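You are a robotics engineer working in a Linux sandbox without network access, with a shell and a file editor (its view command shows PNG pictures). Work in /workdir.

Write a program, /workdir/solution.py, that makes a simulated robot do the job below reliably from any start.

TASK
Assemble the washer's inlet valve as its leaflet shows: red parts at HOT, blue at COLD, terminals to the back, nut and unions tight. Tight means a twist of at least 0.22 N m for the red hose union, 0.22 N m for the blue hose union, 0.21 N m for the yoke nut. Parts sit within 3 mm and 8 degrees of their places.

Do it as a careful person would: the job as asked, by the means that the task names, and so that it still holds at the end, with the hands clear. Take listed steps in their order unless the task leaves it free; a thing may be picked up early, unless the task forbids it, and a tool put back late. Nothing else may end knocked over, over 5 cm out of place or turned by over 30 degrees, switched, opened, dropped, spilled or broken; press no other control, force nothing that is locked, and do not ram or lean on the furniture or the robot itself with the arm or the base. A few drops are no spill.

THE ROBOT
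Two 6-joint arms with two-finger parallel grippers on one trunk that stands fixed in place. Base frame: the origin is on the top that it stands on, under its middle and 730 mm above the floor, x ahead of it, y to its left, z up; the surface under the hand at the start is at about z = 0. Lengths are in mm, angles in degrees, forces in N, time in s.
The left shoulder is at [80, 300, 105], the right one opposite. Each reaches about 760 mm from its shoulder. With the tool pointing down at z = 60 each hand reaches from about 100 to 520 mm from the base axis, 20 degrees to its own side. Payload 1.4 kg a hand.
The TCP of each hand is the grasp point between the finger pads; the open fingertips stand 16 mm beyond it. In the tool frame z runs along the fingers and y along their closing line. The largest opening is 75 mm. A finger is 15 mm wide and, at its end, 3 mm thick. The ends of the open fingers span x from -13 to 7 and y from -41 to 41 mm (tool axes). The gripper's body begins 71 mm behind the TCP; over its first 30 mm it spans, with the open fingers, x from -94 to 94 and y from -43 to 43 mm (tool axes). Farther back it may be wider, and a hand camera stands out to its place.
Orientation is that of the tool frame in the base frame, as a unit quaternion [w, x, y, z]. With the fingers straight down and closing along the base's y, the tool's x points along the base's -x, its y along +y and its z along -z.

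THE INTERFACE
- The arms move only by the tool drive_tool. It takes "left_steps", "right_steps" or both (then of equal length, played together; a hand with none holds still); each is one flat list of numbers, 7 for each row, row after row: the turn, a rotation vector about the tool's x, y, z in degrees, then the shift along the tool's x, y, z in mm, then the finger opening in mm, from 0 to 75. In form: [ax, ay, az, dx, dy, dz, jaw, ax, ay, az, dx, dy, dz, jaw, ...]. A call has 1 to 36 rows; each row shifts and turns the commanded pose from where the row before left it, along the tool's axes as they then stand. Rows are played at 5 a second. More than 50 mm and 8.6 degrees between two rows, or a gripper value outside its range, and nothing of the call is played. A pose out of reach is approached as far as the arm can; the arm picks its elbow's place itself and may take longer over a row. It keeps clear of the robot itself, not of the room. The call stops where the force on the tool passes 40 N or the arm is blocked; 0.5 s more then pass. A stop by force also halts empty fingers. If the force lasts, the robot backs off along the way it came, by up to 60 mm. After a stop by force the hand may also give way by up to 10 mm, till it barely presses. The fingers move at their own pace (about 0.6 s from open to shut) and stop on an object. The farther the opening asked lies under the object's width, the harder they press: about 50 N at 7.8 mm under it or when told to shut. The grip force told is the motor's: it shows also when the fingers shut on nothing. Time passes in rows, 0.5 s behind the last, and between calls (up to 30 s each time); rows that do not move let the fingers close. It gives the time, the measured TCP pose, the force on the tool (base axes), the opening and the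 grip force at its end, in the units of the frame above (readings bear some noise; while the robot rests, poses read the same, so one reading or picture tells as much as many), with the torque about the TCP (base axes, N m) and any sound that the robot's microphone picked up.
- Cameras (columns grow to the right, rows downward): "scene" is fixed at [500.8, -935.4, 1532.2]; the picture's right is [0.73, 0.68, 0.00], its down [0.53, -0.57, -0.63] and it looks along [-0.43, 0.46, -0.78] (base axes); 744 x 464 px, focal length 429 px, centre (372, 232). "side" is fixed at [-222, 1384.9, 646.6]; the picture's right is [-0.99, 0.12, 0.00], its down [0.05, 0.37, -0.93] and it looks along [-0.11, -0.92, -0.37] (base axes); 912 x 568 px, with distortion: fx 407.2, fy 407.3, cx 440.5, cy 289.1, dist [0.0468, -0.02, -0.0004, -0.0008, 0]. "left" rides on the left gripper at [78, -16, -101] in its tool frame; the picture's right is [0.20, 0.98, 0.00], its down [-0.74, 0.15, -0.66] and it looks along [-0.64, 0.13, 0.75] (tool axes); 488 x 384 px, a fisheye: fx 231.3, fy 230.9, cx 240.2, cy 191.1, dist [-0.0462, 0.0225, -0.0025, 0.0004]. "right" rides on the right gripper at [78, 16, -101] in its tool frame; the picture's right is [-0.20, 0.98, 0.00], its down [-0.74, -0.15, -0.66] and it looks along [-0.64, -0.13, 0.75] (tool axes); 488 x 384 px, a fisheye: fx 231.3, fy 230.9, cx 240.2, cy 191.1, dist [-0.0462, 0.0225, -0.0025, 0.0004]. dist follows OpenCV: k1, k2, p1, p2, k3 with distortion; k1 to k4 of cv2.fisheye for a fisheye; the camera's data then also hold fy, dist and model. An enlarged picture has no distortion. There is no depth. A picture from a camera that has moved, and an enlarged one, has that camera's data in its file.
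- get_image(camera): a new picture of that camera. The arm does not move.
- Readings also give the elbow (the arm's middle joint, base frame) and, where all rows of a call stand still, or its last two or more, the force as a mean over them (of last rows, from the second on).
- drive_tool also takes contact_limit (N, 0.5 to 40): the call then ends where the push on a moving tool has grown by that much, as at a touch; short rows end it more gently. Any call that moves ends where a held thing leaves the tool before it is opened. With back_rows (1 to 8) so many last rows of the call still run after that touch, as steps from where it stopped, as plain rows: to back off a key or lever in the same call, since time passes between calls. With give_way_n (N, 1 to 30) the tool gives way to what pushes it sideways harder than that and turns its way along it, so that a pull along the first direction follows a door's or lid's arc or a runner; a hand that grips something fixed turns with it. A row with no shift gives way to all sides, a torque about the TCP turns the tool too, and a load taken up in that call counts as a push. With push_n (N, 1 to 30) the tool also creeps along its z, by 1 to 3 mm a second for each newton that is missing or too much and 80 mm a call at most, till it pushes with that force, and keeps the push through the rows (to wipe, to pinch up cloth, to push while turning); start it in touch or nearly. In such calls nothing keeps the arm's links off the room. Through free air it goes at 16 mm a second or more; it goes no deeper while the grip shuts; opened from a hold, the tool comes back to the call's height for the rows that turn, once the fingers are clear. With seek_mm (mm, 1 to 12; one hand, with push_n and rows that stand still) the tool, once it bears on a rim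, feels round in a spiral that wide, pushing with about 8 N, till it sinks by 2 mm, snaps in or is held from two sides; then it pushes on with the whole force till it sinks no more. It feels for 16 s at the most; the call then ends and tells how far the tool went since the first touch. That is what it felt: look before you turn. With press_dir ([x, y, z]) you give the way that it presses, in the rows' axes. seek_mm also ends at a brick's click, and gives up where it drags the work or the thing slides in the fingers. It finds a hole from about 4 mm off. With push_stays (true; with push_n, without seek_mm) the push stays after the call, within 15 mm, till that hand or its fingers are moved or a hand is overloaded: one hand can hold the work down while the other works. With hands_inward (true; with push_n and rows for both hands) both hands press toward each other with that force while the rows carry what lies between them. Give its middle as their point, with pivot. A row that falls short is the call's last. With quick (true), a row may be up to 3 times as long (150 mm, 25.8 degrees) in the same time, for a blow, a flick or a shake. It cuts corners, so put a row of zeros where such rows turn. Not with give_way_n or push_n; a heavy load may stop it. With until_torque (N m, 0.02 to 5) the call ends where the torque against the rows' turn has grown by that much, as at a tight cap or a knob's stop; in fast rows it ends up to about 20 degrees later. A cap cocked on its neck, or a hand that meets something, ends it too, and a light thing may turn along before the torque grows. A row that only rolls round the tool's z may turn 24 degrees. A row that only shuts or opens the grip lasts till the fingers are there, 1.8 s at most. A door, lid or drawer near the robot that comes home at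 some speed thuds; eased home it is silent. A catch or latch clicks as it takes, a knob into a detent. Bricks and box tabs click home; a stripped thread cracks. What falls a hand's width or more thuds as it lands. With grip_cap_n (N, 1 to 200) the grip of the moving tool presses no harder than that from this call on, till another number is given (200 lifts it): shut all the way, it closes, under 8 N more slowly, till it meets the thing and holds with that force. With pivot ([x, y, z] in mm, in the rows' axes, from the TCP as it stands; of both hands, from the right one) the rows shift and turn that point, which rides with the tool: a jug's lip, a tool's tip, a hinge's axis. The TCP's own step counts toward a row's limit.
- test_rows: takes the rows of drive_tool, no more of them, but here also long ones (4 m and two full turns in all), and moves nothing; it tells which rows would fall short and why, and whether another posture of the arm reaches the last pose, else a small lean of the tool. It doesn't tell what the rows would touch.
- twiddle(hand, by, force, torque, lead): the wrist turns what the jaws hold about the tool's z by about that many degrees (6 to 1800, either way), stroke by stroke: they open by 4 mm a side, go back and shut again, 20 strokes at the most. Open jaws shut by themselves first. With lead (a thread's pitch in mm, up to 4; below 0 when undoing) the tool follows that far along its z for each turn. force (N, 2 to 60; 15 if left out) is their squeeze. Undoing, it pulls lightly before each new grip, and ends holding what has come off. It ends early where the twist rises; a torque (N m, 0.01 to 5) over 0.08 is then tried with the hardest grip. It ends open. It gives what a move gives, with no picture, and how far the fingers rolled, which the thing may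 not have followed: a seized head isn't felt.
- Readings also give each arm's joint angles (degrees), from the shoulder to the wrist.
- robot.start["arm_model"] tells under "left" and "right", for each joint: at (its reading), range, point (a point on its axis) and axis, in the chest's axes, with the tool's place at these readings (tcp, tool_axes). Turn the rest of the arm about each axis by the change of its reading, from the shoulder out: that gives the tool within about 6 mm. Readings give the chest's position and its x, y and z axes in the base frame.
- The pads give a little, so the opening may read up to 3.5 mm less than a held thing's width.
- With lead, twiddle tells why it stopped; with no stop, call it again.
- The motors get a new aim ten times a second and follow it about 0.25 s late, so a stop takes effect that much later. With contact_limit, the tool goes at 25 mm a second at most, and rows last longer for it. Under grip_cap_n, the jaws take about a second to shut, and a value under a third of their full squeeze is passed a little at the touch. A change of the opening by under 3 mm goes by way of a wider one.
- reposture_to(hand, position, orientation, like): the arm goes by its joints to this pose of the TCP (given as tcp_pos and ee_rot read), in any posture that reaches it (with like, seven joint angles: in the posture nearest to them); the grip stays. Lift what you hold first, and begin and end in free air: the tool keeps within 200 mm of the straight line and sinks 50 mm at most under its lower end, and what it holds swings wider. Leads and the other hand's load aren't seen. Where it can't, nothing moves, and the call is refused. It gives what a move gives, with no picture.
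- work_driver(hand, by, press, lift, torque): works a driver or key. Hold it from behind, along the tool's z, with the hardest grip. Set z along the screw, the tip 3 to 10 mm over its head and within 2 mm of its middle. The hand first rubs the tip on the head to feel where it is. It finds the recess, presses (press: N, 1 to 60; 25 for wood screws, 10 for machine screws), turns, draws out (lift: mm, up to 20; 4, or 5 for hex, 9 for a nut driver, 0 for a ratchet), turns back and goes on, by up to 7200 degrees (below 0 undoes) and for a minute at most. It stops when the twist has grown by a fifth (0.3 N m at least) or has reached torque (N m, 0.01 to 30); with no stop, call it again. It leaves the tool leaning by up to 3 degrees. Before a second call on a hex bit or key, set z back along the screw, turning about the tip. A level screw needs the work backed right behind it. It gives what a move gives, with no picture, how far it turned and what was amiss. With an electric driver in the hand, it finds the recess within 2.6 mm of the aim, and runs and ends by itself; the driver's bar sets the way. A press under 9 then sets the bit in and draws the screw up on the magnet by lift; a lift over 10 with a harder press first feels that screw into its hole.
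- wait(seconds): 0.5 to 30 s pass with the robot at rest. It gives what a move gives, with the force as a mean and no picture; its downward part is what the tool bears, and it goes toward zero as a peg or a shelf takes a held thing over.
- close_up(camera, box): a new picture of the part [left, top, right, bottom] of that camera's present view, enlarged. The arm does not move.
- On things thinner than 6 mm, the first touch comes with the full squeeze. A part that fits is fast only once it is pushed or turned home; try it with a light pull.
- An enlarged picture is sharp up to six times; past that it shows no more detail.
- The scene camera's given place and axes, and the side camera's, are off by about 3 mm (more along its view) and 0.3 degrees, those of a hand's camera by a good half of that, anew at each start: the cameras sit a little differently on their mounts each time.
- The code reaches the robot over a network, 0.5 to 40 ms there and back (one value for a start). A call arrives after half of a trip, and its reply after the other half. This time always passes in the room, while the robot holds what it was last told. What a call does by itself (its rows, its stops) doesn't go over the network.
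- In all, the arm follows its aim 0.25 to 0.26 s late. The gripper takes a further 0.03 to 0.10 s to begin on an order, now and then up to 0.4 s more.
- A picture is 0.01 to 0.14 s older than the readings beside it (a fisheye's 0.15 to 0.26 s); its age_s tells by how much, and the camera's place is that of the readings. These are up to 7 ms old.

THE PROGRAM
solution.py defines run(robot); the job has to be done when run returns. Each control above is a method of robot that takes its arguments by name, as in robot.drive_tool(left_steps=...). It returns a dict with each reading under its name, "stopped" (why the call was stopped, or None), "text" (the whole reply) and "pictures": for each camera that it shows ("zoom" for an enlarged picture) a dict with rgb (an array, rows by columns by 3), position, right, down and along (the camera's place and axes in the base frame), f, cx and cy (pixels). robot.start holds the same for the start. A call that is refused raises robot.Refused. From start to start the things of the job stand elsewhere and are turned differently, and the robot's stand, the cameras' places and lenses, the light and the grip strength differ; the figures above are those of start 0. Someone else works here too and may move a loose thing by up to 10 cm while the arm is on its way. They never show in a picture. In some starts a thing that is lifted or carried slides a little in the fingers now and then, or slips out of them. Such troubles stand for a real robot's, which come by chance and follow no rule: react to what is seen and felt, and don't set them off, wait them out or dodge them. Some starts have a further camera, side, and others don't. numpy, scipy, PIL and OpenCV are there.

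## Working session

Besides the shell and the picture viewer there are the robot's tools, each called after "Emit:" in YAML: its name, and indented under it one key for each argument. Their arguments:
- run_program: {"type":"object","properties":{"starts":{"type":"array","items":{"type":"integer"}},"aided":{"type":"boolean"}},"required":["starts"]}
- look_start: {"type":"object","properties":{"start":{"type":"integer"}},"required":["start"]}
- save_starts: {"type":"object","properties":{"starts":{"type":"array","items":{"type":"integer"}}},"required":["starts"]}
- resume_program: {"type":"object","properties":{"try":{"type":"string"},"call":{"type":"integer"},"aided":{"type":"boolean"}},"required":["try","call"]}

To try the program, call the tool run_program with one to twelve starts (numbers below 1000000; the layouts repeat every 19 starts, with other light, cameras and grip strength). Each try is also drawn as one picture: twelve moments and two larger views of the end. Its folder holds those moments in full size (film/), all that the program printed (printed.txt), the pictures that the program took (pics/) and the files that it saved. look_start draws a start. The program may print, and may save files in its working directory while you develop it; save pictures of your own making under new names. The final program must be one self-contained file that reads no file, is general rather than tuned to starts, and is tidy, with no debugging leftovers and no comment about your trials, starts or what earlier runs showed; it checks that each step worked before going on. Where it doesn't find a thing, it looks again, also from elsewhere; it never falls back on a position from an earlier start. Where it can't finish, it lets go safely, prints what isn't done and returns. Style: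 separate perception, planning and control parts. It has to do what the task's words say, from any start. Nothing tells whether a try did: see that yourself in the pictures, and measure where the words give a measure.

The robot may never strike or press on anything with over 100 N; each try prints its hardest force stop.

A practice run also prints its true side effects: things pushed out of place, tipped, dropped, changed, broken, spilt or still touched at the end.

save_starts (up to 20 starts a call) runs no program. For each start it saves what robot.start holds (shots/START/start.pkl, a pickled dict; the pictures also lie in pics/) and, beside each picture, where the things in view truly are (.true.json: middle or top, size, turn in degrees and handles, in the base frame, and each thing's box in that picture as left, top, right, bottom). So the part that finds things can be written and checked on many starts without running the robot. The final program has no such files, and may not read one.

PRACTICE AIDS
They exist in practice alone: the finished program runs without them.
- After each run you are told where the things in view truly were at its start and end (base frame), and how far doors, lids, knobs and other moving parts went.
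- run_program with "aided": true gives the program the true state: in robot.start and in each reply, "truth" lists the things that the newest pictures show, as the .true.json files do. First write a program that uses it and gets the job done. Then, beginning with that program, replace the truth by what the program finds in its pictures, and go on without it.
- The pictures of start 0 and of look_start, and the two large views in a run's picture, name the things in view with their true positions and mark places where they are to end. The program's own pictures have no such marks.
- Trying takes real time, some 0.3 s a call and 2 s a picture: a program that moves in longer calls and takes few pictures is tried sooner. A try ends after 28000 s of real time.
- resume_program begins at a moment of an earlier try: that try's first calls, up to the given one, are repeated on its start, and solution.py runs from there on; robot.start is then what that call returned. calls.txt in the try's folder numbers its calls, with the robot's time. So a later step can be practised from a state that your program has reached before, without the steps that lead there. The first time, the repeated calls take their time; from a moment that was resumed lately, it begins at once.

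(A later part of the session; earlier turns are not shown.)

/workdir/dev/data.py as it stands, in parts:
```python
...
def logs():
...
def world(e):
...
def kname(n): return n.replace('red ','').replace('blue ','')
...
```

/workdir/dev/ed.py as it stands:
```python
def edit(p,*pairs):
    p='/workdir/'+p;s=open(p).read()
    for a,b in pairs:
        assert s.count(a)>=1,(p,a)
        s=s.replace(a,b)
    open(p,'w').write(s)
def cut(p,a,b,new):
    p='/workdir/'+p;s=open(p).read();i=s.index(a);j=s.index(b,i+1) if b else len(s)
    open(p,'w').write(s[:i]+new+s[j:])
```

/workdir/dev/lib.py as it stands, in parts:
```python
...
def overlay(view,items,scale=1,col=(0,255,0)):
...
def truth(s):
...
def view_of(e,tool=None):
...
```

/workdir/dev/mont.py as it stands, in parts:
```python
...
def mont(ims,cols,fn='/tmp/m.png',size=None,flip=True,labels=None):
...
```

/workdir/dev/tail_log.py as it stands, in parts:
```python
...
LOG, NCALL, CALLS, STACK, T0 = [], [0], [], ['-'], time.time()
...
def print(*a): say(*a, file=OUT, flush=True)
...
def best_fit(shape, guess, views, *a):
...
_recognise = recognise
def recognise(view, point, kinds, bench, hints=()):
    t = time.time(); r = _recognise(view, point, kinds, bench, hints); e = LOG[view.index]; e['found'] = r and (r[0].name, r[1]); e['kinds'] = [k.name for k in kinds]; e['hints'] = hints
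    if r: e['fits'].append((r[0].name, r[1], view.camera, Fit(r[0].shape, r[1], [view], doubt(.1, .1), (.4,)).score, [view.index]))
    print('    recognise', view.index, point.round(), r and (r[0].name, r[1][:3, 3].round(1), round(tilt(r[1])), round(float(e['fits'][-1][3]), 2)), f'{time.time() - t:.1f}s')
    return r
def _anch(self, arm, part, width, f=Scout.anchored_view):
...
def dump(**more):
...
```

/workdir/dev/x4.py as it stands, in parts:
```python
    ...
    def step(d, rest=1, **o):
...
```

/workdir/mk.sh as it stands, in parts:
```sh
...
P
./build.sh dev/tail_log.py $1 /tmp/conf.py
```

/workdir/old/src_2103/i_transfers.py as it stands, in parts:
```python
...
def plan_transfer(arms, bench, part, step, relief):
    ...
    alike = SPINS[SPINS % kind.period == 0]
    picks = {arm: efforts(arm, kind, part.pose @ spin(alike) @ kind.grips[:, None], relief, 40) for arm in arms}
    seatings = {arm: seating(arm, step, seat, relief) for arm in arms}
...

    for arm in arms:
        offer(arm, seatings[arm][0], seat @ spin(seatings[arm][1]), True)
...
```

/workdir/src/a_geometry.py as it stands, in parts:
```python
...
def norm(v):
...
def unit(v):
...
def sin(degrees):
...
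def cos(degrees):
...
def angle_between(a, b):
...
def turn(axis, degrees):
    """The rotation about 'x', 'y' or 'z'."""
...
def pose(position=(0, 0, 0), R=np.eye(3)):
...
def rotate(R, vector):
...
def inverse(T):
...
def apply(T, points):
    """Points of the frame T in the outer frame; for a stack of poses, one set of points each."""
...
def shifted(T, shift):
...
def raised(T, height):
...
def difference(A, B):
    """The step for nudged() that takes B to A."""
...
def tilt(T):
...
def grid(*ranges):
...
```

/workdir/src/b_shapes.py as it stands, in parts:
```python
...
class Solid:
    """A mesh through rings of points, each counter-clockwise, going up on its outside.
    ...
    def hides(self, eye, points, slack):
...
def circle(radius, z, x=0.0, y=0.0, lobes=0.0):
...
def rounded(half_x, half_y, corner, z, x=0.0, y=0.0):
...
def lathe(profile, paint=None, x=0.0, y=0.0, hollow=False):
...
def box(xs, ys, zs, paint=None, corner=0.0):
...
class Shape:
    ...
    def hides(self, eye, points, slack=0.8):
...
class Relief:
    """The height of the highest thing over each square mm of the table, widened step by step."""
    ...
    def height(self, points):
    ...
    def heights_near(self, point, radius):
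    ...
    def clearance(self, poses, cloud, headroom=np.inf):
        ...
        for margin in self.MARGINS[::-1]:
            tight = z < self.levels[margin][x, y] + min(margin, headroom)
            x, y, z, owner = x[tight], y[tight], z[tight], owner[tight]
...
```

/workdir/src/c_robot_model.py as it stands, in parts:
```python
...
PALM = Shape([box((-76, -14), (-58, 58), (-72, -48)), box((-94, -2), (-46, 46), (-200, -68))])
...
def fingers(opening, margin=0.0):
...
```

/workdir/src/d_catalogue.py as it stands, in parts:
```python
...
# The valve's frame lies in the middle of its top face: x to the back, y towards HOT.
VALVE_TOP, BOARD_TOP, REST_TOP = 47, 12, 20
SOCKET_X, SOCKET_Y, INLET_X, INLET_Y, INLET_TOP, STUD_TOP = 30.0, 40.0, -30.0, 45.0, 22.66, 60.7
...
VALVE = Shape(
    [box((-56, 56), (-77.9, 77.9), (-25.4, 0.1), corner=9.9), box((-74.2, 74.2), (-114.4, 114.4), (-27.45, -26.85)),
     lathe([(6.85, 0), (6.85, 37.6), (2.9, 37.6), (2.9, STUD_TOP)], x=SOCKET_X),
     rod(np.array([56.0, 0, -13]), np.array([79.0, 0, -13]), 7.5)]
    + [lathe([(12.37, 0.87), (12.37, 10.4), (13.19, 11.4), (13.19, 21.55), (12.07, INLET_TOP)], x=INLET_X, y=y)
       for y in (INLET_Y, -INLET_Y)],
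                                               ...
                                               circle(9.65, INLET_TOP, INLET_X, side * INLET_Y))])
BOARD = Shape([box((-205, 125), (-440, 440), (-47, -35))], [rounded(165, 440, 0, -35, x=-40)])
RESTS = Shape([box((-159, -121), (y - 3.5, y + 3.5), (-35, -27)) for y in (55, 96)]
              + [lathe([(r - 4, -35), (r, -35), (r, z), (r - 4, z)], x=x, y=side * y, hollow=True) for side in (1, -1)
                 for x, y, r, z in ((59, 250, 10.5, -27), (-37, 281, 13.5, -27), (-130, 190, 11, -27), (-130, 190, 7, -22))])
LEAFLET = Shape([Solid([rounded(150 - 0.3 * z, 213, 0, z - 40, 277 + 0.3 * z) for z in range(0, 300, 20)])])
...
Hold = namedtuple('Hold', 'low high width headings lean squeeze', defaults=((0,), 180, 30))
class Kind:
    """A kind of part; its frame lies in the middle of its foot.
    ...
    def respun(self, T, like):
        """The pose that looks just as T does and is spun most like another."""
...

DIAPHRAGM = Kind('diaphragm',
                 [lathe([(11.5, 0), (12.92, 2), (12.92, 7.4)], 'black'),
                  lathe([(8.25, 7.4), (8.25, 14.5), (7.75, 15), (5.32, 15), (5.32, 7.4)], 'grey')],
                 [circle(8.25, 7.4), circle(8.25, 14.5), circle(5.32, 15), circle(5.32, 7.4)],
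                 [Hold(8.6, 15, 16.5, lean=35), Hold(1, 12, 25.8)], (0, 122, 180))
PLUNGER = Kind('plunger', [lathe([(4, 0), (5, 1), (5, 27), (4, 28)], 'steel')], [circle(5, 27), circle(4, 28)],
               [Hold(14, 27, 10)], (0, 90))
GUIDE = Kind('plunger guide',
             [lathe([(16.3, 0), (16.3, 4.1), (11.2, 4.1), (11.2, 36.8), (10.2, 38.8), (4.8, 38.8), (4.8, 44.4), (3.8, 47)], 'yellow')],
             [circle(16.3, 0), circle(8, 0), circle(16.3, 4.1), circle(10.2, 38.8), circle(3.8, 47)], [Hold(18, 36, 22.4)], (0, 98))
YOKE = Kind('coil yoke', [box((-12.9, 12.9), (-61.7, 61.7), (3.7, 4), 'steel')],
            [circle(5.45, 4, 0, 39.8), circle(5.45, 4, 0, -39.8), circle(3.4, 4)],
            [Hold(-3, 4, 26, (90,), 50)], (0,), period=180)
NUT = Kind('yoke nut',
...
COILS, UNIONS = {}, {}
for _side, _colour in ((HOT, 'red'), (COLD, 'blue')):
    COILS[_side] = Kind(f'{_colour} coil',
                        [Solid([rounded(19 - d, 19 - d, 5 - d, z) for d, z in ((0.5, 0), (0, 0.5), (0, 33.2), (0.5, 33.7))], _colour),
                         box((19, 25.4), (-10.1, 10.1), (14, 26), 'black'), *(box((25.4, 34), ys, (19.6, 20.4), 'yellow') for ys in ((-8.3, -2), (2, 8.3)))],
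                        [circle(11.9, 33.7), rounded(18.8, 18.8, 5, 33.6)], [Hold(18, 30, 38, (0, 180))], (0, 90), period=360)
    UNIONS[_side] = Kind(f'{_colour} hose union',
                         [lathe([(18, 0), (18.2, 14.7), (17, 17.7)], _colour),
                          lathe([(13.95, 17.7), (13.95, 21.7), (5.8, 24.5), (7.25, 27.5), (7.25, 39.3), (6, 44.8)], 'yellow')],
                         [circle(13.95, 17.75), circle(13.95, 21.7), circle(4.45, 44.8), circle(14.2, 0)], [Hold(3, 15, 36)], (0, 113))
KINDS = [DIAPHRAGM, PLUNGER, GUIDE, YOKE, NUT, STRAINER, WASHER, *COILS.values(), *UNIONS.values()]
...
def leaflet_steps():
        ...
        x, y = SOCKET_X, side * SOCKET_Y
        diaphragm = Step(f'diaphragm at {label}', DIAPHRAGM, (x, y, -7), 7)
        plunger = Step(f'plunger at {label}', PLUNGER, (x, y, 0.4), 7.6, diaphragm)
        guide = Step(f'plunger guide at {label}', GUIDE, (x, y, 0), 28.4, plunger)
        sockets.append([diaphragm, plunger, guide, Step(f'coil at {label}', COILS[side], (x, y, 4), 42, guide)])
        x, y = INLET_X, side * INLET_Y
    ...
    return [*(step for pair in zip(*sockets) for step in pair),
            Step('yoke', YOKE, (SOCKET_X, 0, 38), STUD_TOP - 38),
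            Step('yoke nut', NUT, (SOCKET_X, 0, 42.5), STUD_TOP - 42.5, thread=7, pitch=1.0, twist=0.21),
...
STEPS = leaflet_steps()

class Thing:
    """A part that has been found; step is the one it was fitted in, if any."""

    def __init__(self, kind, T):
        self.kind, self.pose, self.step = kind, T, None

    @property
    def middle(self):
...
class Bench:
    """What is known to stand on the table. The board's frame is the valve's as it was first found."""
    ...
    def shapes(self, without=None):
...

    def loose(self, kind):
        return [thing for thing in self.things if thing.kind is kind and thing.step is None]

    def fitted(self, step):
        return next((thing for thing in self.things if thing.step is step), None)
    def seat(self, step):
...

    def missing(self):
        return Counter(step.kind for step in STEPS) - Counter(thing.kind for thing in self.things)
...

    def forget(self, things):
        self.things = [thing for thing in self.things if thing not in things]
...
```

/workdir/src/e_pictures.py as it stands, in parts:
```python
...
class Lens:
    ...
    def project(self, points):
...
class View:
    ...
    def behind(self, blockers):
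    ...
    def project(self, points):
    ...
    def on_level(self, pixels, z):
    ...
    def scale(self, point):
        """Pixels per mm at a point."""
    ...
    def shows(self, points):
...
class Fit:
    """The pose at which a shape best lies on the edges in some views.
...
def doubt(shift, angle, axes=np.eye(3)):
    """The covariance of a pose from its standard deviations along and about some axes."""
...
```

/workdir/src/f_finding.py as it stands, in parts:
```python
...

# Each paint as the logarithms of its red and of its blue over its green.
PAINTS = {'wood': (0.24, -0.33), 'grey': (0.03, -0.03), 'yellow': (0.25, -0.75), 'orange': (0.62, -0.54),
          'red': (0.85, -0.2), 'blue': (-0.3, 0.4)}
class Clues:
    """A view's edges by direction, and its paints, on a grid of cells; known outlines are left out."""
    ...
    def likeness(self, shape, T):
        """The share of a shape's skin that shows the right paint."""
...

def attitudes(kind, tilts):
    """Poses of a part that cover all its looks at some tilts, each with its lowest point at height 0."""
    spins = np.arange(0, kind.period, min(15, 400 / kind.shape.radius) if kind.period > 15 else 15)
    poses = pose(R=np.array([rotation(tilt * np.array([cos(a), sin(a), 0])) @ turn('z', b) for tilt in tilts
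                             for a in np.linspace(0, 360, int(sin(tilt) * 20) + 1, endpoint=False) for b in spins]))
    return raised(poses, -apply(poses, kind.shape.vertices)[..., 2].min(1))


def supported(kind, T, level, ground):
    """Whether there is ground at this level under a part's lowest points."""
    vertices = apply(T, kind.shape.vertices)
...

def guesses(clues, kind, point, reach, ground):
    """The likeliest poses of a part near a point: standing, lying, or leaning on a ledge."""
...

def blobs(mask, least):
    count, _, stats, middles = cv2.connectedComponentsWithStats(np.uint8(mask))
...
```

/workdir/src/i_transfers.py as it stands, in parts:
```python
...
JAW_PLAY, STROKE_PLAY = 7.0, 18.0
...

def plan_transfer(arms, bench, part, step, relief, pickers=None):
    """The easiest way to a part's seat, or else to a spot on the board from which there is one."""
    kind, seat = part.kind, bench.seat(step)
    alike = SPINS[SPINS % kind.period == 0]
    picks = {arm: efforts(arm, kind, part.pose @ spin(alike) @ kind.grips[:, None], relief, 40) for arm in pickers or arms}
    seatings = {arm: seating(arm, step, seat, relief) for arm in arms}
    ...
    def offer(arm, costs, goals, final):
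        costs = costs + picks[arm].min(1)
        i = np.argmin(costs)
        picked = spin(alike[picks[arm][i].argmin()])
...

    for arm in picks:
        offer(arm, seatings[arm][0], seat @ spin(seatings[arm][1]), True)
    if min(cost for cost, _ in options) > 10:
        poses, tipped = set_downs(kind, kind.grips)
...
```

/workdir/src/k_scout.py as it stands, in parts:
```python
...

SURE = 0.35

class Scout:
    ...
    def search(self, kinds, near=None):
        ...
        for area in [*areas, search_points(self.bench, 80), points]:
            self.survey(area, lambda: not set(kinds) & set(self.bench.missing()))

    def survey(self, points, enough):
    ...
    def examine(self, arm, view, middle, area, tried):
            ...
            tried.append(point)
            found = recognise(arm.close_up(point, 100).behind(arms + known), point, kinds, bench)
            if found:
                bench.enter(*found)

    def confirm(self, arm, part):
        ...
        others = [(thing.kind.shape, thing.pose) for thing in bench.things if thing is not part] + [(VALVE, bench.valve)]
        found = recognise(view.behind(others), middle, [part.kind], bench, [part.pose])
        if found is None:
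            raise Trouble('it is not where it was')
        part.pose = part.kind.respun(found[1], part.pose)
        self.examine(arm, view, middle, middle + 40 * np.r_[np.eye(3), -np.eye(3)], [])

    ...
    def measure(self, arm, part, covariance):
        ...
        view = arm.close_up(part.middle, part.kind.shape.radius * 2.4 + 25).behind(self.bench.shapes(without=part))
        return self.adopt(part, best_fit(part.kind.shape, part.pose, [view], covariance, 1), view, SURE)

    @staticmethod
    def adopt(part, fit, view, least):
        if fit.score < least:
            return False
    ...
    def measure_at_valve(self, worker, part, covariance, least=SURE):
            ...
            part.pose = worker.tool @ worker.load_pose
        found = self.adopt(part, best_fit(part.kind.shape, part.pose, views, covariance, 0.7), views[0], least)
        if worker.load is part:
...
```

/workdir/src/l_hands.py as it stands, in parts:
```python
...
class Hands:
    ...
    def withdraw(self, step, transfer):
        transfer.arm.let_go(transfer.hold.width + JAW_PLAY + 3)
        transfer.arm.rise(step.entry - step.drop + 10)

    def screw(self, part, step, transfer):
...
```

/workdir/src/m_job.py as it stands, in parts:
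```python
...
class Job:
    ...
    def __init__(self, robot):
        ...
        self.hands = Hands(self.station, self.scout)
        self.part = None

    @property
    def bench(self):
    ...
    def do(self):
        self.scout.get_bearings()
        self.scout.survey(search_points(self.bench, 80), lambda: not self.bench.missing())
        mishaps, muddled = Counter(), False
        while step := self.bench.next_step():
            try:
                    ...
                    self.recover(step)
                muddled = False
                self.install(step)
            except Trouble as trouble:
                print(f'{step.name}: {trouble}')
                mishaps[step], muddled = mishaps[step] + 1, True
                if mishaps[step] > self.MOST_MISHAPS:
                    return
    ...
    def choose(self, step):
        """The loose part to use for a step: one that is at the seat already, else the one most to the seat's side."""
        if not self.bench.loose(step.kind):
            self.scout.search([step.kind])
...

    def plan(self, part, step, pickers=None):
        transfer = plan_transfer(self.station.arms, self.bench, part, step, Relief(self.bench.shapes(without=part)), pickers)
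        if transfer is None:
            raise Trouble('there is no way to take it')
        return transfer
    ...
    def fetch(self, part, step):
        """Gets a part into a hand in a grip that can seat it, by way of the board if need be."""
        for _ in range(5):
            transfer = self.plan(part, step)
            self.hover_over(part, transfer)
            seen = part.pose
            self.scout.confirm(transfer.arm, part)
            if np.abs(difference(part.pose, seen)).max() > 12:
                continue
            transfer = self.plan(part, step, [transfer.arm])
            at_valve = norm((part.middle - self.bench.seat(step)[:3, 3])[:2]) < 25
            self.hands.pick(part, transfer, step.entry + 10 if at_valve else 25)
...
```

```bash
cd /workdir/dev; export OMP_NUM_THREADS=1 OPENBLAS_NUM_THREADS=1; python3 - <<'E'
from ed import *
edit('src/b_shapes.py',("self.levels[margin][x, y] + min(margin, headroom)","self.levels[margin][x, y] + float(min(margin, headroom))"))
edit('src/d_catalogue.py',
("VALVE_TOP, BOARD_TOP, REST_TOP = 47, 12, 20","VALVE_TOP, BOARD_TOP, REST_TOP = 48, 12, 20"),
("(-47, -35))], [rounded(165, 440, 0, -35, x=-40)])","(-48, -36))], [rounded(165, 440, 0, -36, x=-40)])"),
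("(y - 3.5, y + 3.5), (-35, -27))","(y - 3.5, y + 3.5), (-36, -28))"),
("(r - 4, -35), (r, -35)","(r - 4, -36), (r, -36)"),
("(59, 250, 10.5, -27), (-37, 281, 13.5, -27), (-130, 190, 11, -27), (-130, 190, 7, -22)","(59, 250, 10.5, -28), (-37, 281, 13.5, -28), (-130, 190, 11, -28), (-130, 190, 7, -23)"),
("DIAPHRAGM, (x, y, -7), 7)","DIAPHRAGM, (x, y, -7.5), 7.5)"),
("(x, y, 4), 42, guide)","(x, y, 4), 41.8, guide)"),
("(SOCKET_X, 0, 38), STUD_TOP - 38)","(SOCKET_X, 0, 38.3), STUD_TOP - 38.3)"),
)
cut('src/d_catalogue.py',"DIAPHRAGM = Kind","YOKE = Kind",'''DIAPHRAGM = Kind('diaphragm',
                 [lathe([(12.65, 0), (12.9, 0.55), (12.9, 7.9)], 'black'),
                  lathe([(8.24, 7.9), (8.24, 14.85), (7.6, 15.5), (5.27, 15.5), (5.27, 7.9)], 'grey')],
                 [circle(8.24, 7.9), circle(8.24, 14.85), circle(5.27, 15.5), circle(5.27, 7.9)],
                 [Hold(10.3, 16, 16.5, lean=35), Hold(1, 12, 25.8)], (0, 122, 180))
PLUNGER = Kind('plunger', [lathe([(4, 0), (4.96, 0.9), (4.96, 27), (4.02, 28.1)], 'steel')],
               [circle(4.96, 27), circle(4.02, 28.1)], [Hold(14, 27, 10)], (0, 90))
GUIDE = Kind('plunger guide',
             [lathe([(16.48, 0), (16.48, 4), (11.36, 4), (11.36, 35.95), (9.96, 38.3), (4.96, 38.3), (4.96, 44), (4, 45.8)],
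                    'yellow')],
             [circle(16.48, 0), circle(8.5, 0), circle(16.48, 4), circle(9.96, 38.3), circle(4, 45.8)],
             [Hold(18, 36, 22.7)], (0, 98))
''')
cut('src/d_catalogue.py',"    COILS[_side] = Kind","    UNIONS[_side]",'''    COILS[_side] = Kind(f'{_colour} coil',
                        [Solid([rounded(19 - d, 19 - d, 5.1 - d, z) for d, z in ((0.4, 0), (0, 0.4), (0, 33.55), (0.4, 33.95))],
                               _colour),
                         box((19, 25.6), (-10.6, 10.6), (8, 23.9), 'black'),
                         *(box((25.6, 34), ys, (15.45, 16.25), 'yellow') for ys in ((-8.5, -2.5), (2.5, 8.5)))],
                        [circle(11.93, 33.95), rounded(18.8, 18.8, 5.1, 33.85)], [Hold(18, 30, 38, (0, 180))], (0, 90), period=360)
''')
cut('src/d_catalogue.py',"class Thing","    @property",'''class Thing:
    """A part that has been found. trust: how well its picture fitted; step: the one it was fitted in, if any."""

    def __init__(self, kind, T, trust):
        self.kind, self.pose, self.trust, self.step = kind, T, trust, None

''')
cut('src/d_catalogue.py',"    def missing(self)","    def forget",'''    def missing(self, trust=0.0):
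        return Counter(step.kind for step in STEPS) - Counter(thing.kind for thing in self.things if thing.trust >= trust)

    def candidates(self, kind):
        """The most trusted loose parts of a kind, no more than are still needed."""
        needed = sum(step.kind is kind and not self.fitted(step) for step in STEPS)
        return sorted((thing for thing in self.things if thing.kind is kind and not thing.step),
                      key=lambda thing: -thing.trust)[:needed]

    def enter(self, found):
        """Adds a part, unless one that was seen better stands in its place."""
        rivals = [thing for thing in self.things if not thing.step and norm(thing.middle - found.middle) < 13]
        if all(thing.trust < found.trust for thing in rivals):
            same = next((thing for thing in rivals if thing.kind is found.kind), found)
            same.pose, same.trust = found.pose, found.trust
            self.things = [thing for thing in self.things if thing not in rivals] + [same]

''')
cut('src/d_catalogue.py',"    def loose(self","    def fitted",'')
cut('src/f_finding.py',"def guesses","def blobs",'''def guesses(clues, kind, point, ground, standing):
    """The likeliest poses of a part near a point: standing, or else lying or leaning on a ledge."""
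    view, shape, found = clues.view, kind.shape, []
    reach = 10 + 0.7 * shape.radius
    levels = ground.heights_near(point, reach + 15) & {0, BOARD_TOP, REST_TOP, VALVE_TOP}
    for level in levels:
        leans = [lean for lean in (20, 42) if level < max(levels) and sin(lean) * shape.radius < 20]
        tilts = [0] if standing else [*kind.rests[1:], *leans]
        for T in raised(attitudes(kind, tilts), level) if tilts else []:
            middle = apply(T, shape.middle)
            evidence, T = clues.slide(shape, shifted(T, view.on_level(view.project(point), middle[2]) - middle), reach)
            if supported(kind, T, level, ground):
                found.append((evidence, T))
    return [T for _, T in sorted(found, key=lambda guess: -guess[0])[:4]]


def recognise(view, point, kinds, bench, known, hints=()):
    """The part that best accounts for what a view shows near a point, beside the known shapes; or None."""
    clues = Clues(view.behind(known), point, known + [(VALVE, bench.valve), (BOARD, bench.board)])
    kinds = [kind for kind in kinds
             if clues.painted_area(kind.paint, point, kind.shape.radius + 10) > 0.15 * kind.shape.radius ** 2]
    best, most = None, 0
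    for standing in (True, False):
        for kind in kinds:
            shape = kind.shape
            for T in [*(T for T in hints if standing), *guesses(clues, kind, point, bench.ground, standing)]:
                level = tilt(T) < 3
                fit = Fit(shape, T, [clues.view], doubt((3, 3, 1), (0.3, 0.3, 8) if level else 4), (2, 1, 0.6, 0.4))
                evidence = clues.slide(shape, fit.pose, 0)[0] * (1.3 if level else 1)
                trust = fit.score - (0 if level else 0.1)
                if (trust > 0.4 and evidence > max(most, 15 + 0.05 * shape.radius ** 2)
                        and clues.likeness(shape, fit.pose) > 0.55):
                    best, most = Thing(kind, fit.pose, trust), evidence
        if best and best.trust > CONVINCING:
            break
    return best


''')
edit('src/f_finding.py',("# Each paint as","CONVINCING = 0.58\n\n# Each paint as"))
E
cat > det.py <<'E'
from data import *
KN={k.name:k for k in KINDS}
if __name__=='__main__':
    Z=pickle.load(open('/tmp/Z.pkl','rb'));G=pickle.load(open('/tmp/G.pkl','rb'));res=[];part=int(sys.argv[1]);rng=np.random.default_rng(0)
    for n,T,sc in G[part::2]:
        s,i,e=Z[n];t=e['thing'];k=KN[t['name']];v=view_of(e,raised(e['tool'],1));T=raised(T,1);P=apply(T,k.shape.middle)+rng.normal(0,3,3);b=Bench(raised(e['valve'],1))
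        t0=time.time();f=recognise(v,P,KINDS,b,[]);res.append((n,T,f and (f.kind.name,f.pose,f.trust),time.time()-t0))
    pickle.dump(res,open(f'/tmp/res{part}.pkl','wb'))
E
cat > w5.py <<'E'
from det import *
Z=pickle.load(open('/tmp/Z.pkl','rb'));res=sum([pickle.load(open(f'/tmp/res{p}.pkl','rb')) for p in(0,1)],[])
import collections;S=collections.defaultdict(list)
for n,T,o,dt in res:
    s,i,e=Z[n];t=e['thing'];k=KN[t['name']]
    good=o and o[0]==t['name'] and norm(apply(o[1],k.shape.middle)-apply(T,k.shape.middle))<7 and (angle_between(o[1][:3,2],T[:3,2])<12) and (k.period<360 or abs(difference(o[1],T)[5])<10)
    if not good: print(n,s,t['name'],t['tilt'],o and (o[0],round(float(o[2]),2),round(tilt(o[1])),round(norm(o[1][:3,3]-T[:3,3]))))
    else: S[kname(k.name)+('*' if t['tilt']>5 else '')].append(o[2])
for k in sorted(S): print(f'{k:14}',len(S[k]),np.percentile(S[k],[0,10,50]))
print(len(res),np.percentile([r[3] for r in res],[50,90,100]))
E
(python3 det.py 0 & python3 det.py 1; wait); python3 w5.py
```

```text
10 0 red hose union 0 ('red coil', 0.72, 0, 84)
28 1 strainer 0 ('strainer', 0.54, 0, 12)
103 6 strainer 0 ('strainer', 0.46, 13, 9)
117 7 strainer 0 ('strainer', 0.46, 0, 12)
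149 9 plunger 0 ('strainer', 0.69, 0, 34)
162 10 plunger 0 ('strainer', 0.58, 1, 37)
170 10 plunger guide 0 None
219 13 hose washer 0 ('hose washer', 0.69, 1, 8)
46 2 plunger 0 None
68 4 plunger 0 None
70 4 strainer 0 ('strainer', 0.57, 0, 11)
183 11 diaphragm 123 ('diaphragm', 0.79, 172, 6)
206 12 hose washer 0 ('hose washer', 0.76, 0, 8)
241 15 strainer 90 None
261 16 plunger 0 ('coil yoke', 0.86, 0, 37)
283 17 plunger 0 None
coil           31 [0.68 0.74 0.81]
coil yoke      19 [0.61 0.68 0.83]
coil*          7 [0.56 0.57 0.62]
diaphragm      28 [0.82 0.84 0.89]
diaphragm*     5 [0.57 0.6  0.69]
hose union     31 [0.5  0.59 0.68]
hose union*    5 [0.48 0.5  0.57]
hose washer    35 [0.6  0.65 0.77]
plunger        31 [0.42 0.5  0.65]
plunger guide  32 [0.58 0.61 0.69]
plunger guide* 3 [0.66 0.66 0.67]
strainer       30 [0.44 0.51 0.62]
yoke nut       14 [0.72 0.74 0.77]
yoke nut*      2 [0.48 0.5  0.56]
289 [ 0.78  2.53 13.54]
```

```bash
cd /workdir/dev; export OMP_NUM_THREADS=1 OPENBLAS_NUM_THREADS=1; cat > w6.py <<'E'
from det import *
Z=pickle.load(open('/tmp/Z.pkl','rb'));res={r[0]:r for p in(0,1) for r in pickle.load(open(f'/tmp/res{p}.pkl','rb'))};ims=[];lab=[]
for n in map(int,sys.argv[1].split(',')):
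    _,T,o,_=res[n];s,i,e=Z[n];k=KN[e['thing']['name']];v=view_of(e,raised(e['tool'],1))
    im=overlay(v,[(k.shape,T)],2,(255,0,0))
    if o:
        im2=overlay(v,[(KN[o[0]].shape,o[1])],2);m=(im2==(0,255,0)).all(-1);im[m]=im2[m]
    c=v.project(apply(T,k.shape.middle))*2;r=int(v.scale(T[:3,3])*70);ims.append(cv2.getRectSubPix(im,(2*r,2*r),tuple(map(float,c))))
    f=Fit(k.shape,T,[v],doubt(1,1),(1,.6,.4));C=Clues(v,T[:3,3]);lab.append(f'{n} {f.score:.2f} ev {C.slide(k.shape,f.pose,0)[0]:.0f} like {C.likeness(k.shape,f.pose):.2f} z{T[2,3]:.0f}')
mont(ims,4,size=400,labels=lab)
E
rm -f /tmp/m.png; python3 w6.py 170,46,68,283,241,28,70,117,183,206,219,103
```

```text
(no output)
```

View /tmp/m.png

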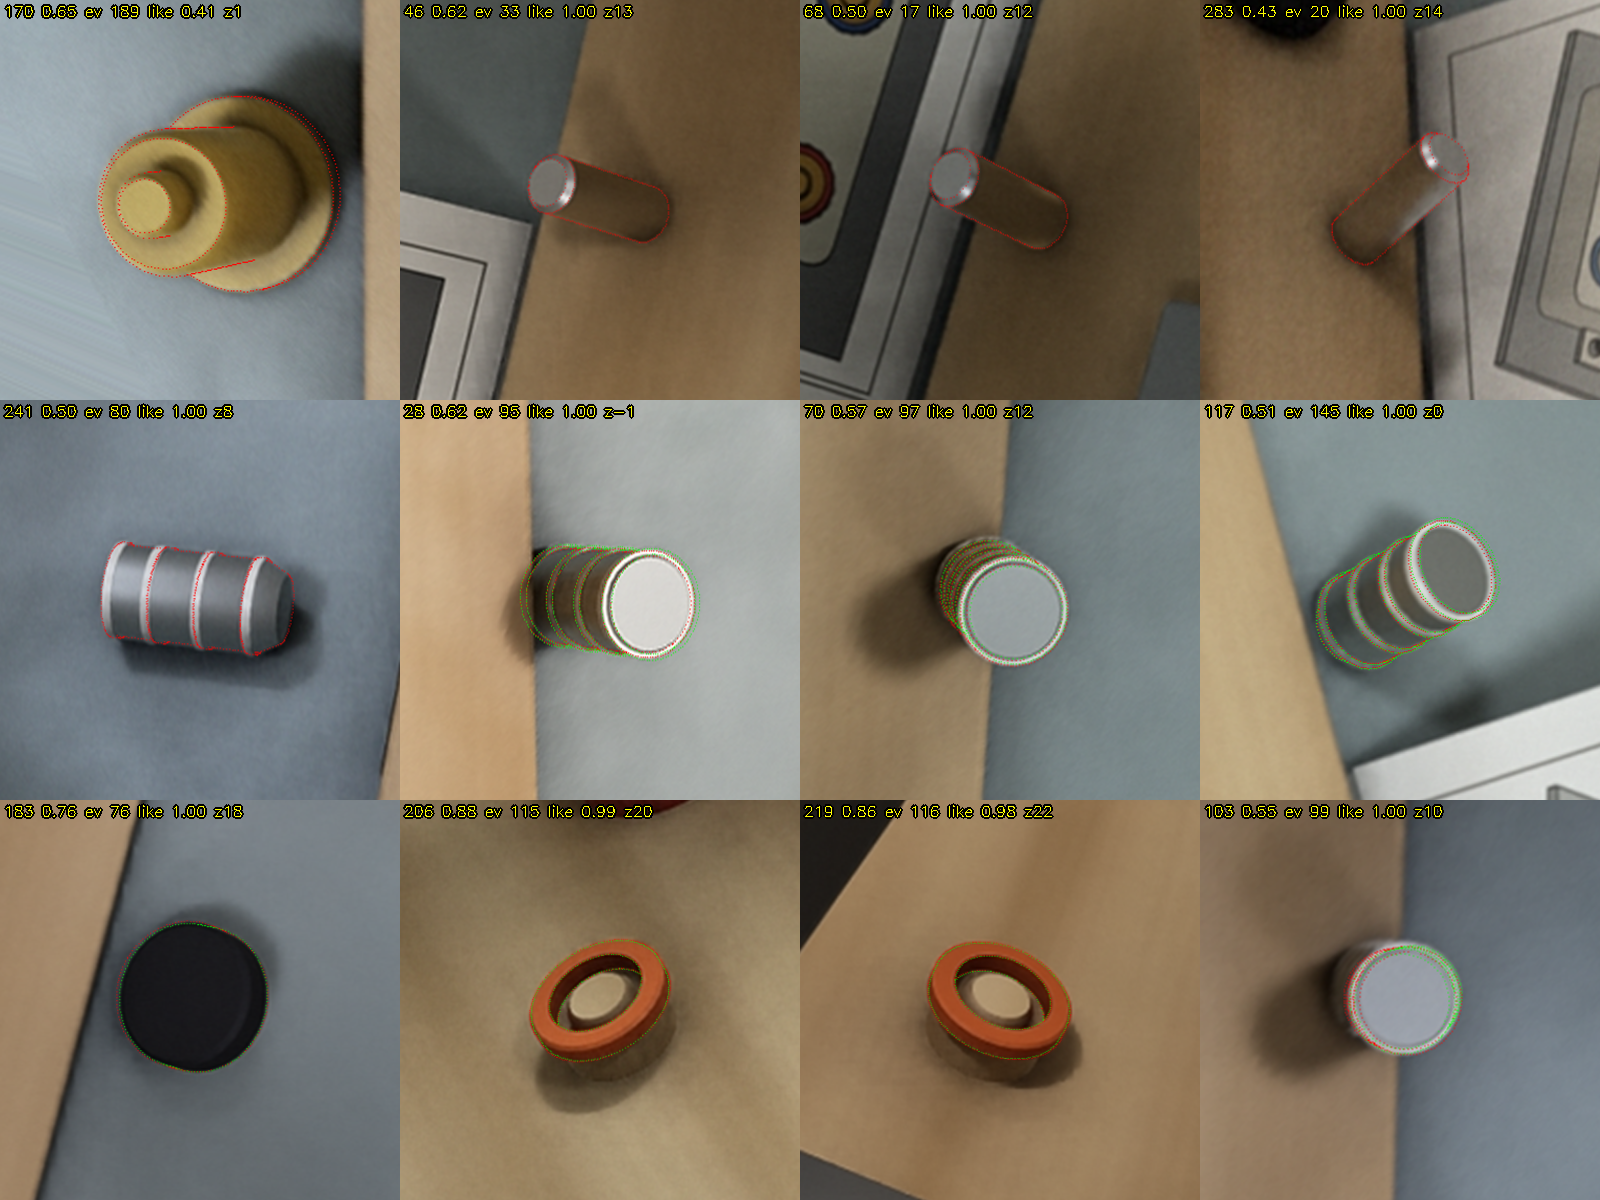

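```bash
cd /workdir/dev; export OMP_NUM_THREADS=1 OPENBLAS_NUM_THREADS=1; cat > w7.py <<'E'
from det import *
Z=pickle.load(open('/tmp/Z.pkl','rb'));G=pickle.load(open('/tmp/G.pkl','rb'));W={}
def col(v,P):
    P=P[v.shows(P)];u=np.round(v.project(P)).astype(int);l=np.log(cv2.GaussianBlur(v.rgb,(0,0),2)[u[:,1],u[:,0]]+6.);return l[:,::2]-l[:,1:2]
for s,L in logs():
    for side in(1,-1):
        cs=[np.median(col(view_of(e),apply(e['valve'],np.column_stack(grid([-20,-5,5],np.arange(-20,21,5.),[0])))),0) for e in L if e['tag']=='get_bearings' and e['side']==side and e['valve'] is not None and e['fits']][-4:]
        W[s,side]=np.nanmedian(cs,0)
print('white',np.mean(list(W.values()),0),np.std(list(W.values()),0))
import collections;R=collections.defaultdict(list)
for n,T,sc in G:
    s,i,e=Z[n];k=KN[e['thing']['name']];v=view_of(e);P,N,pa=k.shape.skin;eye=apply(inverse(T),v.eye)
    ok=(np.sum(N*unit(eye-P),1)>.3)&~k.shape.hides(eye,P)&((pa!='steel')|(rotate(T,N)[:,2]>.8))
    for p in set(pa[ok]):
        c=col(v,apply(T,P[ok&(pa==p)]))
        if len(c)>3:R[kname(k.name)+' '+p].append([*np.median(c,0),*(np.median(c,0)-W[s,e['side']])])
    a=np.arange(0,360,10);Q=T[:3,3]+np.c_[45*cos(a),45*sin(a),0*a];Q[:,2]=12;b=Bench(e['valve']);h=b.ground.height(Q)
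    for nm,m in(('wood',h==12),('table',h==0)):
        if m.sum()>20:
            c=col(v,Q[m])
            if len(c)>10:R[nm].append([*np.median(c,0),*(np.median(c,0)-W[s,e['side']])])
for k in sorted(R):
    a=np.array(R[k]);print(f'{k:22}',len(a),'mean',a.mean(0),'sd',a.std(0),'b range',np.percentile(a[:,1],[1,99]),np.percentile(a[:,3],[1,99]))
E
python3 w7.py 2>&1 | grep -v -i warn
```

```text
white [ 0.02 -0.06] [0.03 0.04]
coil black             33 mean [ 0.12 -0.08  0.09 -0.01] sd [0.12 0.1  0.1  0.09] b range [-0.34  0.11] [-0.25  0.13]
coil blue              19 mean [-0.39  0.48 -0.41  0.54] sd [0.09 0.07 0.08 0.05] b range [0.32 0.59] [0.46 0.61]
coil red               19 mean [ 1.   -0.19  0.97 -0.13] sd [0.14 0.07 0.14 0.08] b range [-0.31 -0.04] [-0.24  0.02]
coil yellow            36 mean [ 0.3  -0.85  0.27 -0.79] sd [0.08 0.15 0.07 0.15] b range [-1.08 -0.48] [-1.01 -0.46]
coil yoke steel        19 mean [ 0.01 -0.01 -0.01  0.05] sd [0.03 0.04 0.01 0.02] b range [-0.11  0.07] [0.01 0.08]
diaphragm black        34 mean [ 0.04 -0.02  0.02  0.04] sd [0.03 0.06 0.02 0.03] b range [-0.14  0.09] [-0.01  0.09]
diaphragm grey         32 mean [ 0.03 -0.06  0.01  0.01] sd [0.03 0.04 0.01 0.02] b range [-0.15  0.  ] [-0.03  0.04]
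hose union blue        18 mean [-0.32  0.44 -0.34  0.49] sd [0.08 0.06 0.07 0.05] b range [0.3  0.53] [0.39 0.54]
hose union red         19 mean [ 1.03 -0.28  1.   -0.21] sd [0.13 0.06 0.14 0.05] b range [-0.39 -0.15] [-0.26 -0.11]
hose union yellow      37 mean [ 0.35 -1.05  0.32 -0.99] sd [0.06 0.06 0.05 0.05] b range [-1.17 -0.9 ] [-1.07 -0.87]
hose washer orange     37 mean [ 0.67 -0.55  0.65 -0.49] sd [0.05 0.05 0.04 0.03] b range [-0.65 -0.45] [-0.55 -0.42]
plunger guide yellow   36 mean [ 0.22 -0.83  0.2  -0.77] sd [0.04 0.09 0.02 0.07] b range [-1.   -0.58] [-0.87 -0.55]
plunger steel          37 mean [ 0.03 -0.04  0.01  0.03] sd [0.03 0.05 0.02 0.03] b range [-0.14  0.06] [-0.05  0.09]
strainer steel         35 mean [ 0.01 -0.05 -0.02  0.02] sd [0.03 0.04 0.01 0.03] b range [-0.14  0.05] [-0.02  0.08]
table                  31 mean [-0.06  0.   -0.08  0.06] sd [0.03 0.05 0.01 0.01] b range [-0.12  0.07] [0.03 0.08]
yoke nut black         16 mean [ 0.01 -0.   -0.01  0.06] sd [0.04 0.04 0.02 0.02] b range [-0.1   0.06] [0.   0.09]
yoke nut yellow        2 mean [ 0.3  -0.8   0.29 -0.71] sd [0.07 0.04 0.05 0.04] b range [-0.84 -0.76] [-0.75 -0.67]
```

```bash
cd /workdir/dev; export OMP_NUM_THREADS=1 OPENBLAS_NUM_THREADS=1; python3 - <<'E'
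from ed import *
edit('src/f_finding.py',("'yellow': (0.25, -0.75)","'yellow': (0.23, -0.67)"),
("""                if (trust > 0.4 and evidence > max(most, 15 + 0.05 * shape.radius ** 2)
                        and clues.likeness(shape, fit.pose) > 0.55):""","""                least = max(most, (8 if level else 25) + 0.05 * shape.radius ** 2)
                if trust > 0.37 and evidence > least and clues.likeness(shape, fit.pose) > 0.55:"""))
E
cat > w8.py <<'E'
from det import *
# replay examine pictures of real runs: w8.py part run...
part=int(sys.argv[1])
for run in sys.argv[2:]:
    L=pickle.load(open(f'/workdir/runs/{run}/log.pkl','rb'))['log'];s=int(run.split('start')[1]);TR=truth(s)
    for i,e in list(enumerate(L))[part::2]:
        if e['tag']!='examine' or 'found' not in e: continue
        up=VALVE_TOP-e['valve'][2,3];v=view_of(e,raised(e['tool'],up));b=Bench(raised(e['valve'],up));P=e['args'][0]
        known=[(KN[a].shape,raised(T,up)) for a,T,st in e['things'] if tilt(T)<10]
        v=v.behind([(fingers(e['other'][2],.5),e['other'][1]),(PALM,e['other'][1])])
        t0=time.time();f=recognise(v,P,[KN[k] for k in e['kinds']],b,known);dt=time.time()-t0
        real=lambda n,T:any(t['name']==n and norm(apply(world(e),t['centre'])-apply(T,KN[n].shape.middle))<16 for t in TR)
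        old=e['found']
        if (f and not real(f.kind.name,f.pose)) or bool(f)!=bool(old) or dt>8: print(run,i,'was',old and (old[0],real(*old)),'now',f and (f.kind.name,real(f.kind.name,f.pose),round(tilt(f.pose)),round(float(f.trust),2)),f'{dt:.0f}s')
E
R="025_start4 025_start5 025_start12 025_start16"; (python3 w8.py 0 $R > /tmp/a0 & python3 w8.py 1 $R >/tmp/a1; wait); cat /tmp/a0 /tmp/a1 | sort
```

```text
Still running in the background as job /tmp/bash_jobs.1000/1fed5af58510 (pid 5869).
```

```bash
cd /workdir/dev; python3 - <<'E'
from ed import *
edit('src/k_scout.py',
("""            found = recognise(arm.close_up(point, 100).behind(arms + known), point, kinds, bench)
            if found:
                bench.enter(*found)
""","""            found = recognise(arm.close_up(point, 100).behind(arms), point, kinds, bench, known)
            if found:
                bench.enter(found)
"""),
("""        found = recognise(view.behind(others), middle, [part.kind], bench, [part.pose])
""","""        found = recognise(view, middle, [part.kind], bench, others, [part.pose])
"""),
("""        part.pose = part.kind.respun(found[1], part.pose)
""","""        part.pose, part.trust = part.kind.respun(found.pose, part.pose), max(part.trust, found.trust)
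"""),
("""        return self.adopt(part, best_fit(part.kind.shape, part.pose, [view], covariance, 1), view, SURE)

    @staticmethod
    def adopt(part, fit, view, least):
""","""        return self.adopt(part, best_fit(part.kind.shape, part.pose, [view], covariance, 0.8), SURE)

    @staticmethod
    def adopt(part, fit, least):
"""),
("covariance, 0.7), views[0], least)","covariance, 0.7), least)"),
("""            self.survey(area, lambda: not set(kinds) & set(self.bench.missing()))
""","""            self.survey(area, lambda: not set(kinds) & set(self.bench.missing(TRUSTED)))
            if not set(kinds) & set(self.bench.missing()):
                return
"""),
("SURE = 0.35","SURE, TRUSTED = 0.35, 0.45"))
edit('src/l_hands.py',
("""        transfer.arm.let_go(transfer.hold.width + JAW_PLAY + 3)
        transfer.arm.rise(step.entry - step.drop + 10)
""","""        arm, top = transfer.arm, self.bench.seat(step)[2, 3] + step.kind.height
        arm.let_go(transfer.hold.width + JAW_PLAY + 3)
        arm.rise(max(top - apply(arm.tool, fingers(arm.jaw).vertices)[:, 2].min(), 0) + 15)
"""))
edit('src/m_job.py',
("lambda: not self.bench.missing())","lambda: not self.bench.missing(TRUSTED))"),
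("""        mishaps, muddled = Counter(), False
""","""        muddled = False
"""),
("""                mishaps[step], muddled = mishaps[step] + 1, True
                if mishaps[step] > self.MOST_MISHAPS:""","""                self.mishaps[step], muddled = self.mishaps[step] + 1, True
                if self.mishaps[step] > self.MOST_MISHAPS:"""),
("        self.part = None\n\n    @property","        self.part, self.mishaps = None, Counter()\n\n    @property"),
("self.bench.loose(step.kind)","self.bench.candidates(step.kind)"),
("""        transfer = plan_transfer(self.station.arms, self.bench, part, step, Relief(self.bench.shapes(without=part)), pickers)
        if transfer is None:
""","""        relief = Relief(self.bench.shapes(without=part))
        transfer = plan_transfer(self.station.arms, self.bench, part, step, relief, self.mishaps[step], favourite)
        if transfer is None:
"""),
("def plan(self, part, step, pickers=None)","def plan(self, part, step, favourite=None)"),
("""        for _ in range(5):
            transfer = self.plan(part, step)
            self.hover_over(part, transfer)
            seen = part.pose
            self.scout.confirm(transfer.arm, part)
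            if np.abs(difference(part.pose, seen)).max() > 12:
                continue
            transfer = self.plan(part, step, [transfer.arm])
""","""        for _ in range(6):
            first = self.plan(part, step)
            self.hover_over(part, first)
            seen = part.pose
            self.scout.confirm(first.arm, part)
            transfer = self.plan(part, step, first.arm)
            if transfer[:1] + (transfer.final,) != (first.arm, first.final) or np.abs(difference(part.pose, seen)).max() > 12:
                continue
"""),
("transfer[:1] + (transfer.final,) != (first.arm, first.final)","(transfer.arm, transfer.final) != (first.arm, first.final)"))
edit('src/i_transfers.py',
('''def plan_transfer(arms, bench, part, step, relief, pickers=None):
    """The easiest way to a part's seat, or else to a spot on the board from which there is one."""''',
'''def plan_transfer(arms, bench, part, step, relief, mishaps, favourite):
    """The easiest way to a part's seat, or else to a spot on the board from which there is one.

    The favourite arm is preferred, and after each mishap other grips are.
    """'''),
("relief, 40) for arm in pickers or arms}","relief, 40) for arm in arms}"),
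("""        costs = costs + picks[arm].min(1)
""","""        whim = np.random.default_rng([mishaps, arms.index(arm)]).random(len(costs))
        costs = costs + picks[arm].min(1) + 2 * mishaps * whim - 5 * (arm is favourite)
"""),
("for arm in picks:","for arm in arms:"),
("if min(cost for cost, _ in options) > 10:","if min(cost + 5 * (transfer.arm is favourite) for cost, transfer in options) > 10:"))
edit('dev/tail_log.py',
("def recognise(view, point, kinds, bench, hints=()):","def recognise(view, point, kinds, bench, known, hints=()):"),
("r = _recognise(view, point, kinds, bench, hints); e = LOG[view.index]; e['found'] = r and (r[0].name, r[1])","f = _recognise(view, point, kinds, bench, known, hints); r = f and (f.kind, f.pose); e = LOG[view.index]; e['found'] = r and (r[0].name, r[1])"),
("Fit(r[0].shape, r[1], [view], doubt(.1, .1), (.4,)).score","f.trust"),
("f'{time.time() - t:.1f}s')\n    return r","f'{time.time() - t:.1f}s')\n    return f"))
E
sleep 120; cat /tmp/a0 /tmp/a1 | sort; ps aux | grep w8 | head -3
```

```text
025_start12 22 was ('plunger', False) now ('diaphragm', False, 47, 0.38) 8s
025_start12 30 was None now ('plunger', False, 100, 0.45) 7s
025_start12 31 was ('diaphragm', True) now None 4s
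025_start12 44 was ('red coil', True) now None 46s
025_start12 61 was ('diaphragm', True) now None 5s
025_start12 63 was ('blue hose union', True) now None 16s
025_start12 64 was None now None 8s
025_start12 65 was None now None 8s
025_start12 66 was ('blue coil', True) now None 28s
025_start12 67 was None now None 30s
025_start12 69 was None now None 30s
025_start12 72 was ('red hose union', True) now ('red hose union', True, 0, 0.55) 43s
025_start12 76 was ('red coil', True) now None 28s
025_start12 81 was ('strainer', True) now None 4s
025_start12 82 was None now ('plunger guide', True, 1, 0.63) 0s
025_start12 88 was ('plunger', False) now None 5s
025_start12 92 was ('strainer', True) now None 4s
025_start16 21 was ('coil yoke', True) now ('plunger', False, 0, 0.82) 2s
025_start16 28 was ('blue coil', True) now None 25s
025_start16 34 was ('hose washer', True) now None 4s
025_start16 37 was ('plunger', False) now ('plunger', False, 0, 0.84) 2s
025_start16 38 was ('plunger', False) now None 6s
025_start16 39 was None now None 28s
025_start16 50 was ('plunger guide', True) now None 8s
025_start16 61 was None now None 9s
025_start16 63 was None now None 11s
025_start16 64 was ('plunger guide', True) now ('plunger', False, 0, 0.5) 13s
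025_start16 65 was ('plunger', False) now ('plunger', False, 0, 0.53) 12s
025_start16 68 was ('plunger', False) now None 4s
025_start16 70 was ('yoke nut', False) now None 6s
025_start16 71 was ('hose washer', True) now None 5s
025_start16 77 was ('plunger', True) now ('plunger', True, 0, 0.46) 13s
025_start4 33 was None now None 23s
025_start4 40 was ('hose washer', True) now None 4s
025_start4 48 was None now None 10s
025_start4 51 was ('plunger', False) now None 14s
025_start4 53 was None now None 11s
025_start4 56 was None now None 28s
025_start4 61 was ('strainer', True) now None 8s
025_start4 65 was ('blue hose union', True) now ('blue hose union', True, 0, 0.55) 32s
025_start4 67 was ('plunger', True) now None 3s
025_start4 68 was ('hose washer', True) now None 5s
025_start4 73 was ('blue hose union', True) now None 19s
025_start5 154 was ('red coil', True) now None 34s
025_start5 170 was ('blue coil', True) now None 15s
025_start5 22 was None now None 23s
025_start5 23 was None now None 26s
025_start5 25 was None now None 25s
025_start5 32 was ('diaphragm', True) now ('coil yoke', False, 0, 0.55) 9s
025_start5 34 was ('hose washer', True) now None 9s
025_start5 37 was ('blue hose union', True) now None 31s
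025_start5 40 was ('strainer', True) now ('strainer', True, 7, 0.47) 8s
025_start5 41 was ('yoke nut', False) now None 3s
025_start5 44 was ('yoke nut', True) now None 4s
025_start5 45 was ('plunger guide', True) now None 3s
025_start5 51 was None now None 24s
025_start5 53 was ('blue hose union', True) now None 14s
025_start5 54 was None now None 22s
025_start5 56 was ('strainer', True) now None 6s
025_start5 61 was ('hose washer', False) now ('hose washer', False, 0, 0.82) 0s
025_start5 66 was ('yoke nut', True) now None 3s
025_start5 74 was None now None 11s
025_start5 80 was None now None 10s
025_start5 85 was ('plunger', False) now None 7s
agent     6002  0.0  0.0   4320  2688 ?        S    22:05   0:00 grep w8
```

```bash
cd /workdir/dev; export OMP_NUM_THREADS=1 OPENBLAS_NUM_THREADS=1; python3 - <<'E'
from ed import *
cut('src/f_finding.py',"def attitudes","def supported",'''def attitudes(kind, tilts):
    """Poses of a part that cover all its looks at some tilts, each with its lowest point at height 0."""
    spins = np.arange(0, kind.period, min(15, 400 / kind.shape.radius) if kind.period > 15 else 15)
    poses = pose(R=np.array([turn('z', a) @ turn('x', tilt) @ turn('z', b) for tilt in tilts
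                             for a in np.linspace(0, 360, int(sin(tilt) * 20) + 1, endpoint=False)
                             for b in (range(0, kind.period, 90) if tilt == 90 else spins - a)]))
    return raised(poses, -apply(poses, kind.shape.vertices)[..., 2].min(1))


''')
E
cat > w9.py <<'E'
from det import *
ims=[];lab=[]
for arg in sys.argv[1:]:
    run,i=arg.split('/');e=pickle.load(open(f'/workdir/runs/{run}/log.pkl','rb'))['log'][int(i)]
    up=VALVE_TOP-e['valve'][2,3];v=view_of(e,raised(e['tool'],up));b=Bench(raised(e['valve'],up));P=e['args'][0]
    known=[(KN[a].shape,raised(T,up)) for a,T,st in e['things'] if tilt(T)<10]
    t0=time.time();f=recognise(v,P,[KN[k] for k in e['kinds']],b,known,e['hints'])
    im=overlay(v,known+[(BOARD,b.board)],1,(255,0,0))
    if f:
        im2=overlay(v,[(f.kind.shape,f.pose)]);m=(im2==(0,255,0)).all(-1);im[m]=im2[m]
    cv2.circle(im,tuple(map(int,v.project(P))),4,(255,255,0));ims.append(im);lab.append(f'{arg[4:]} {time.time()-t0:.0f}s '+(f'{f.kind.name} {f.trust:.2f} z{f.pose[2,3]:.0f} t{tilt(f.pose):.0f}' if f else ''))
mont(ims,4,size=430,labels=lab)
E
rm -f /tmp/m.png; python3 w9.py 025_start5/32 025_start16/{64,65,39} 025_start12/{22,30,67,73} 025_start5/22 025_start4/{22,33} 025_start12/39
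```

```text
(no output)
```

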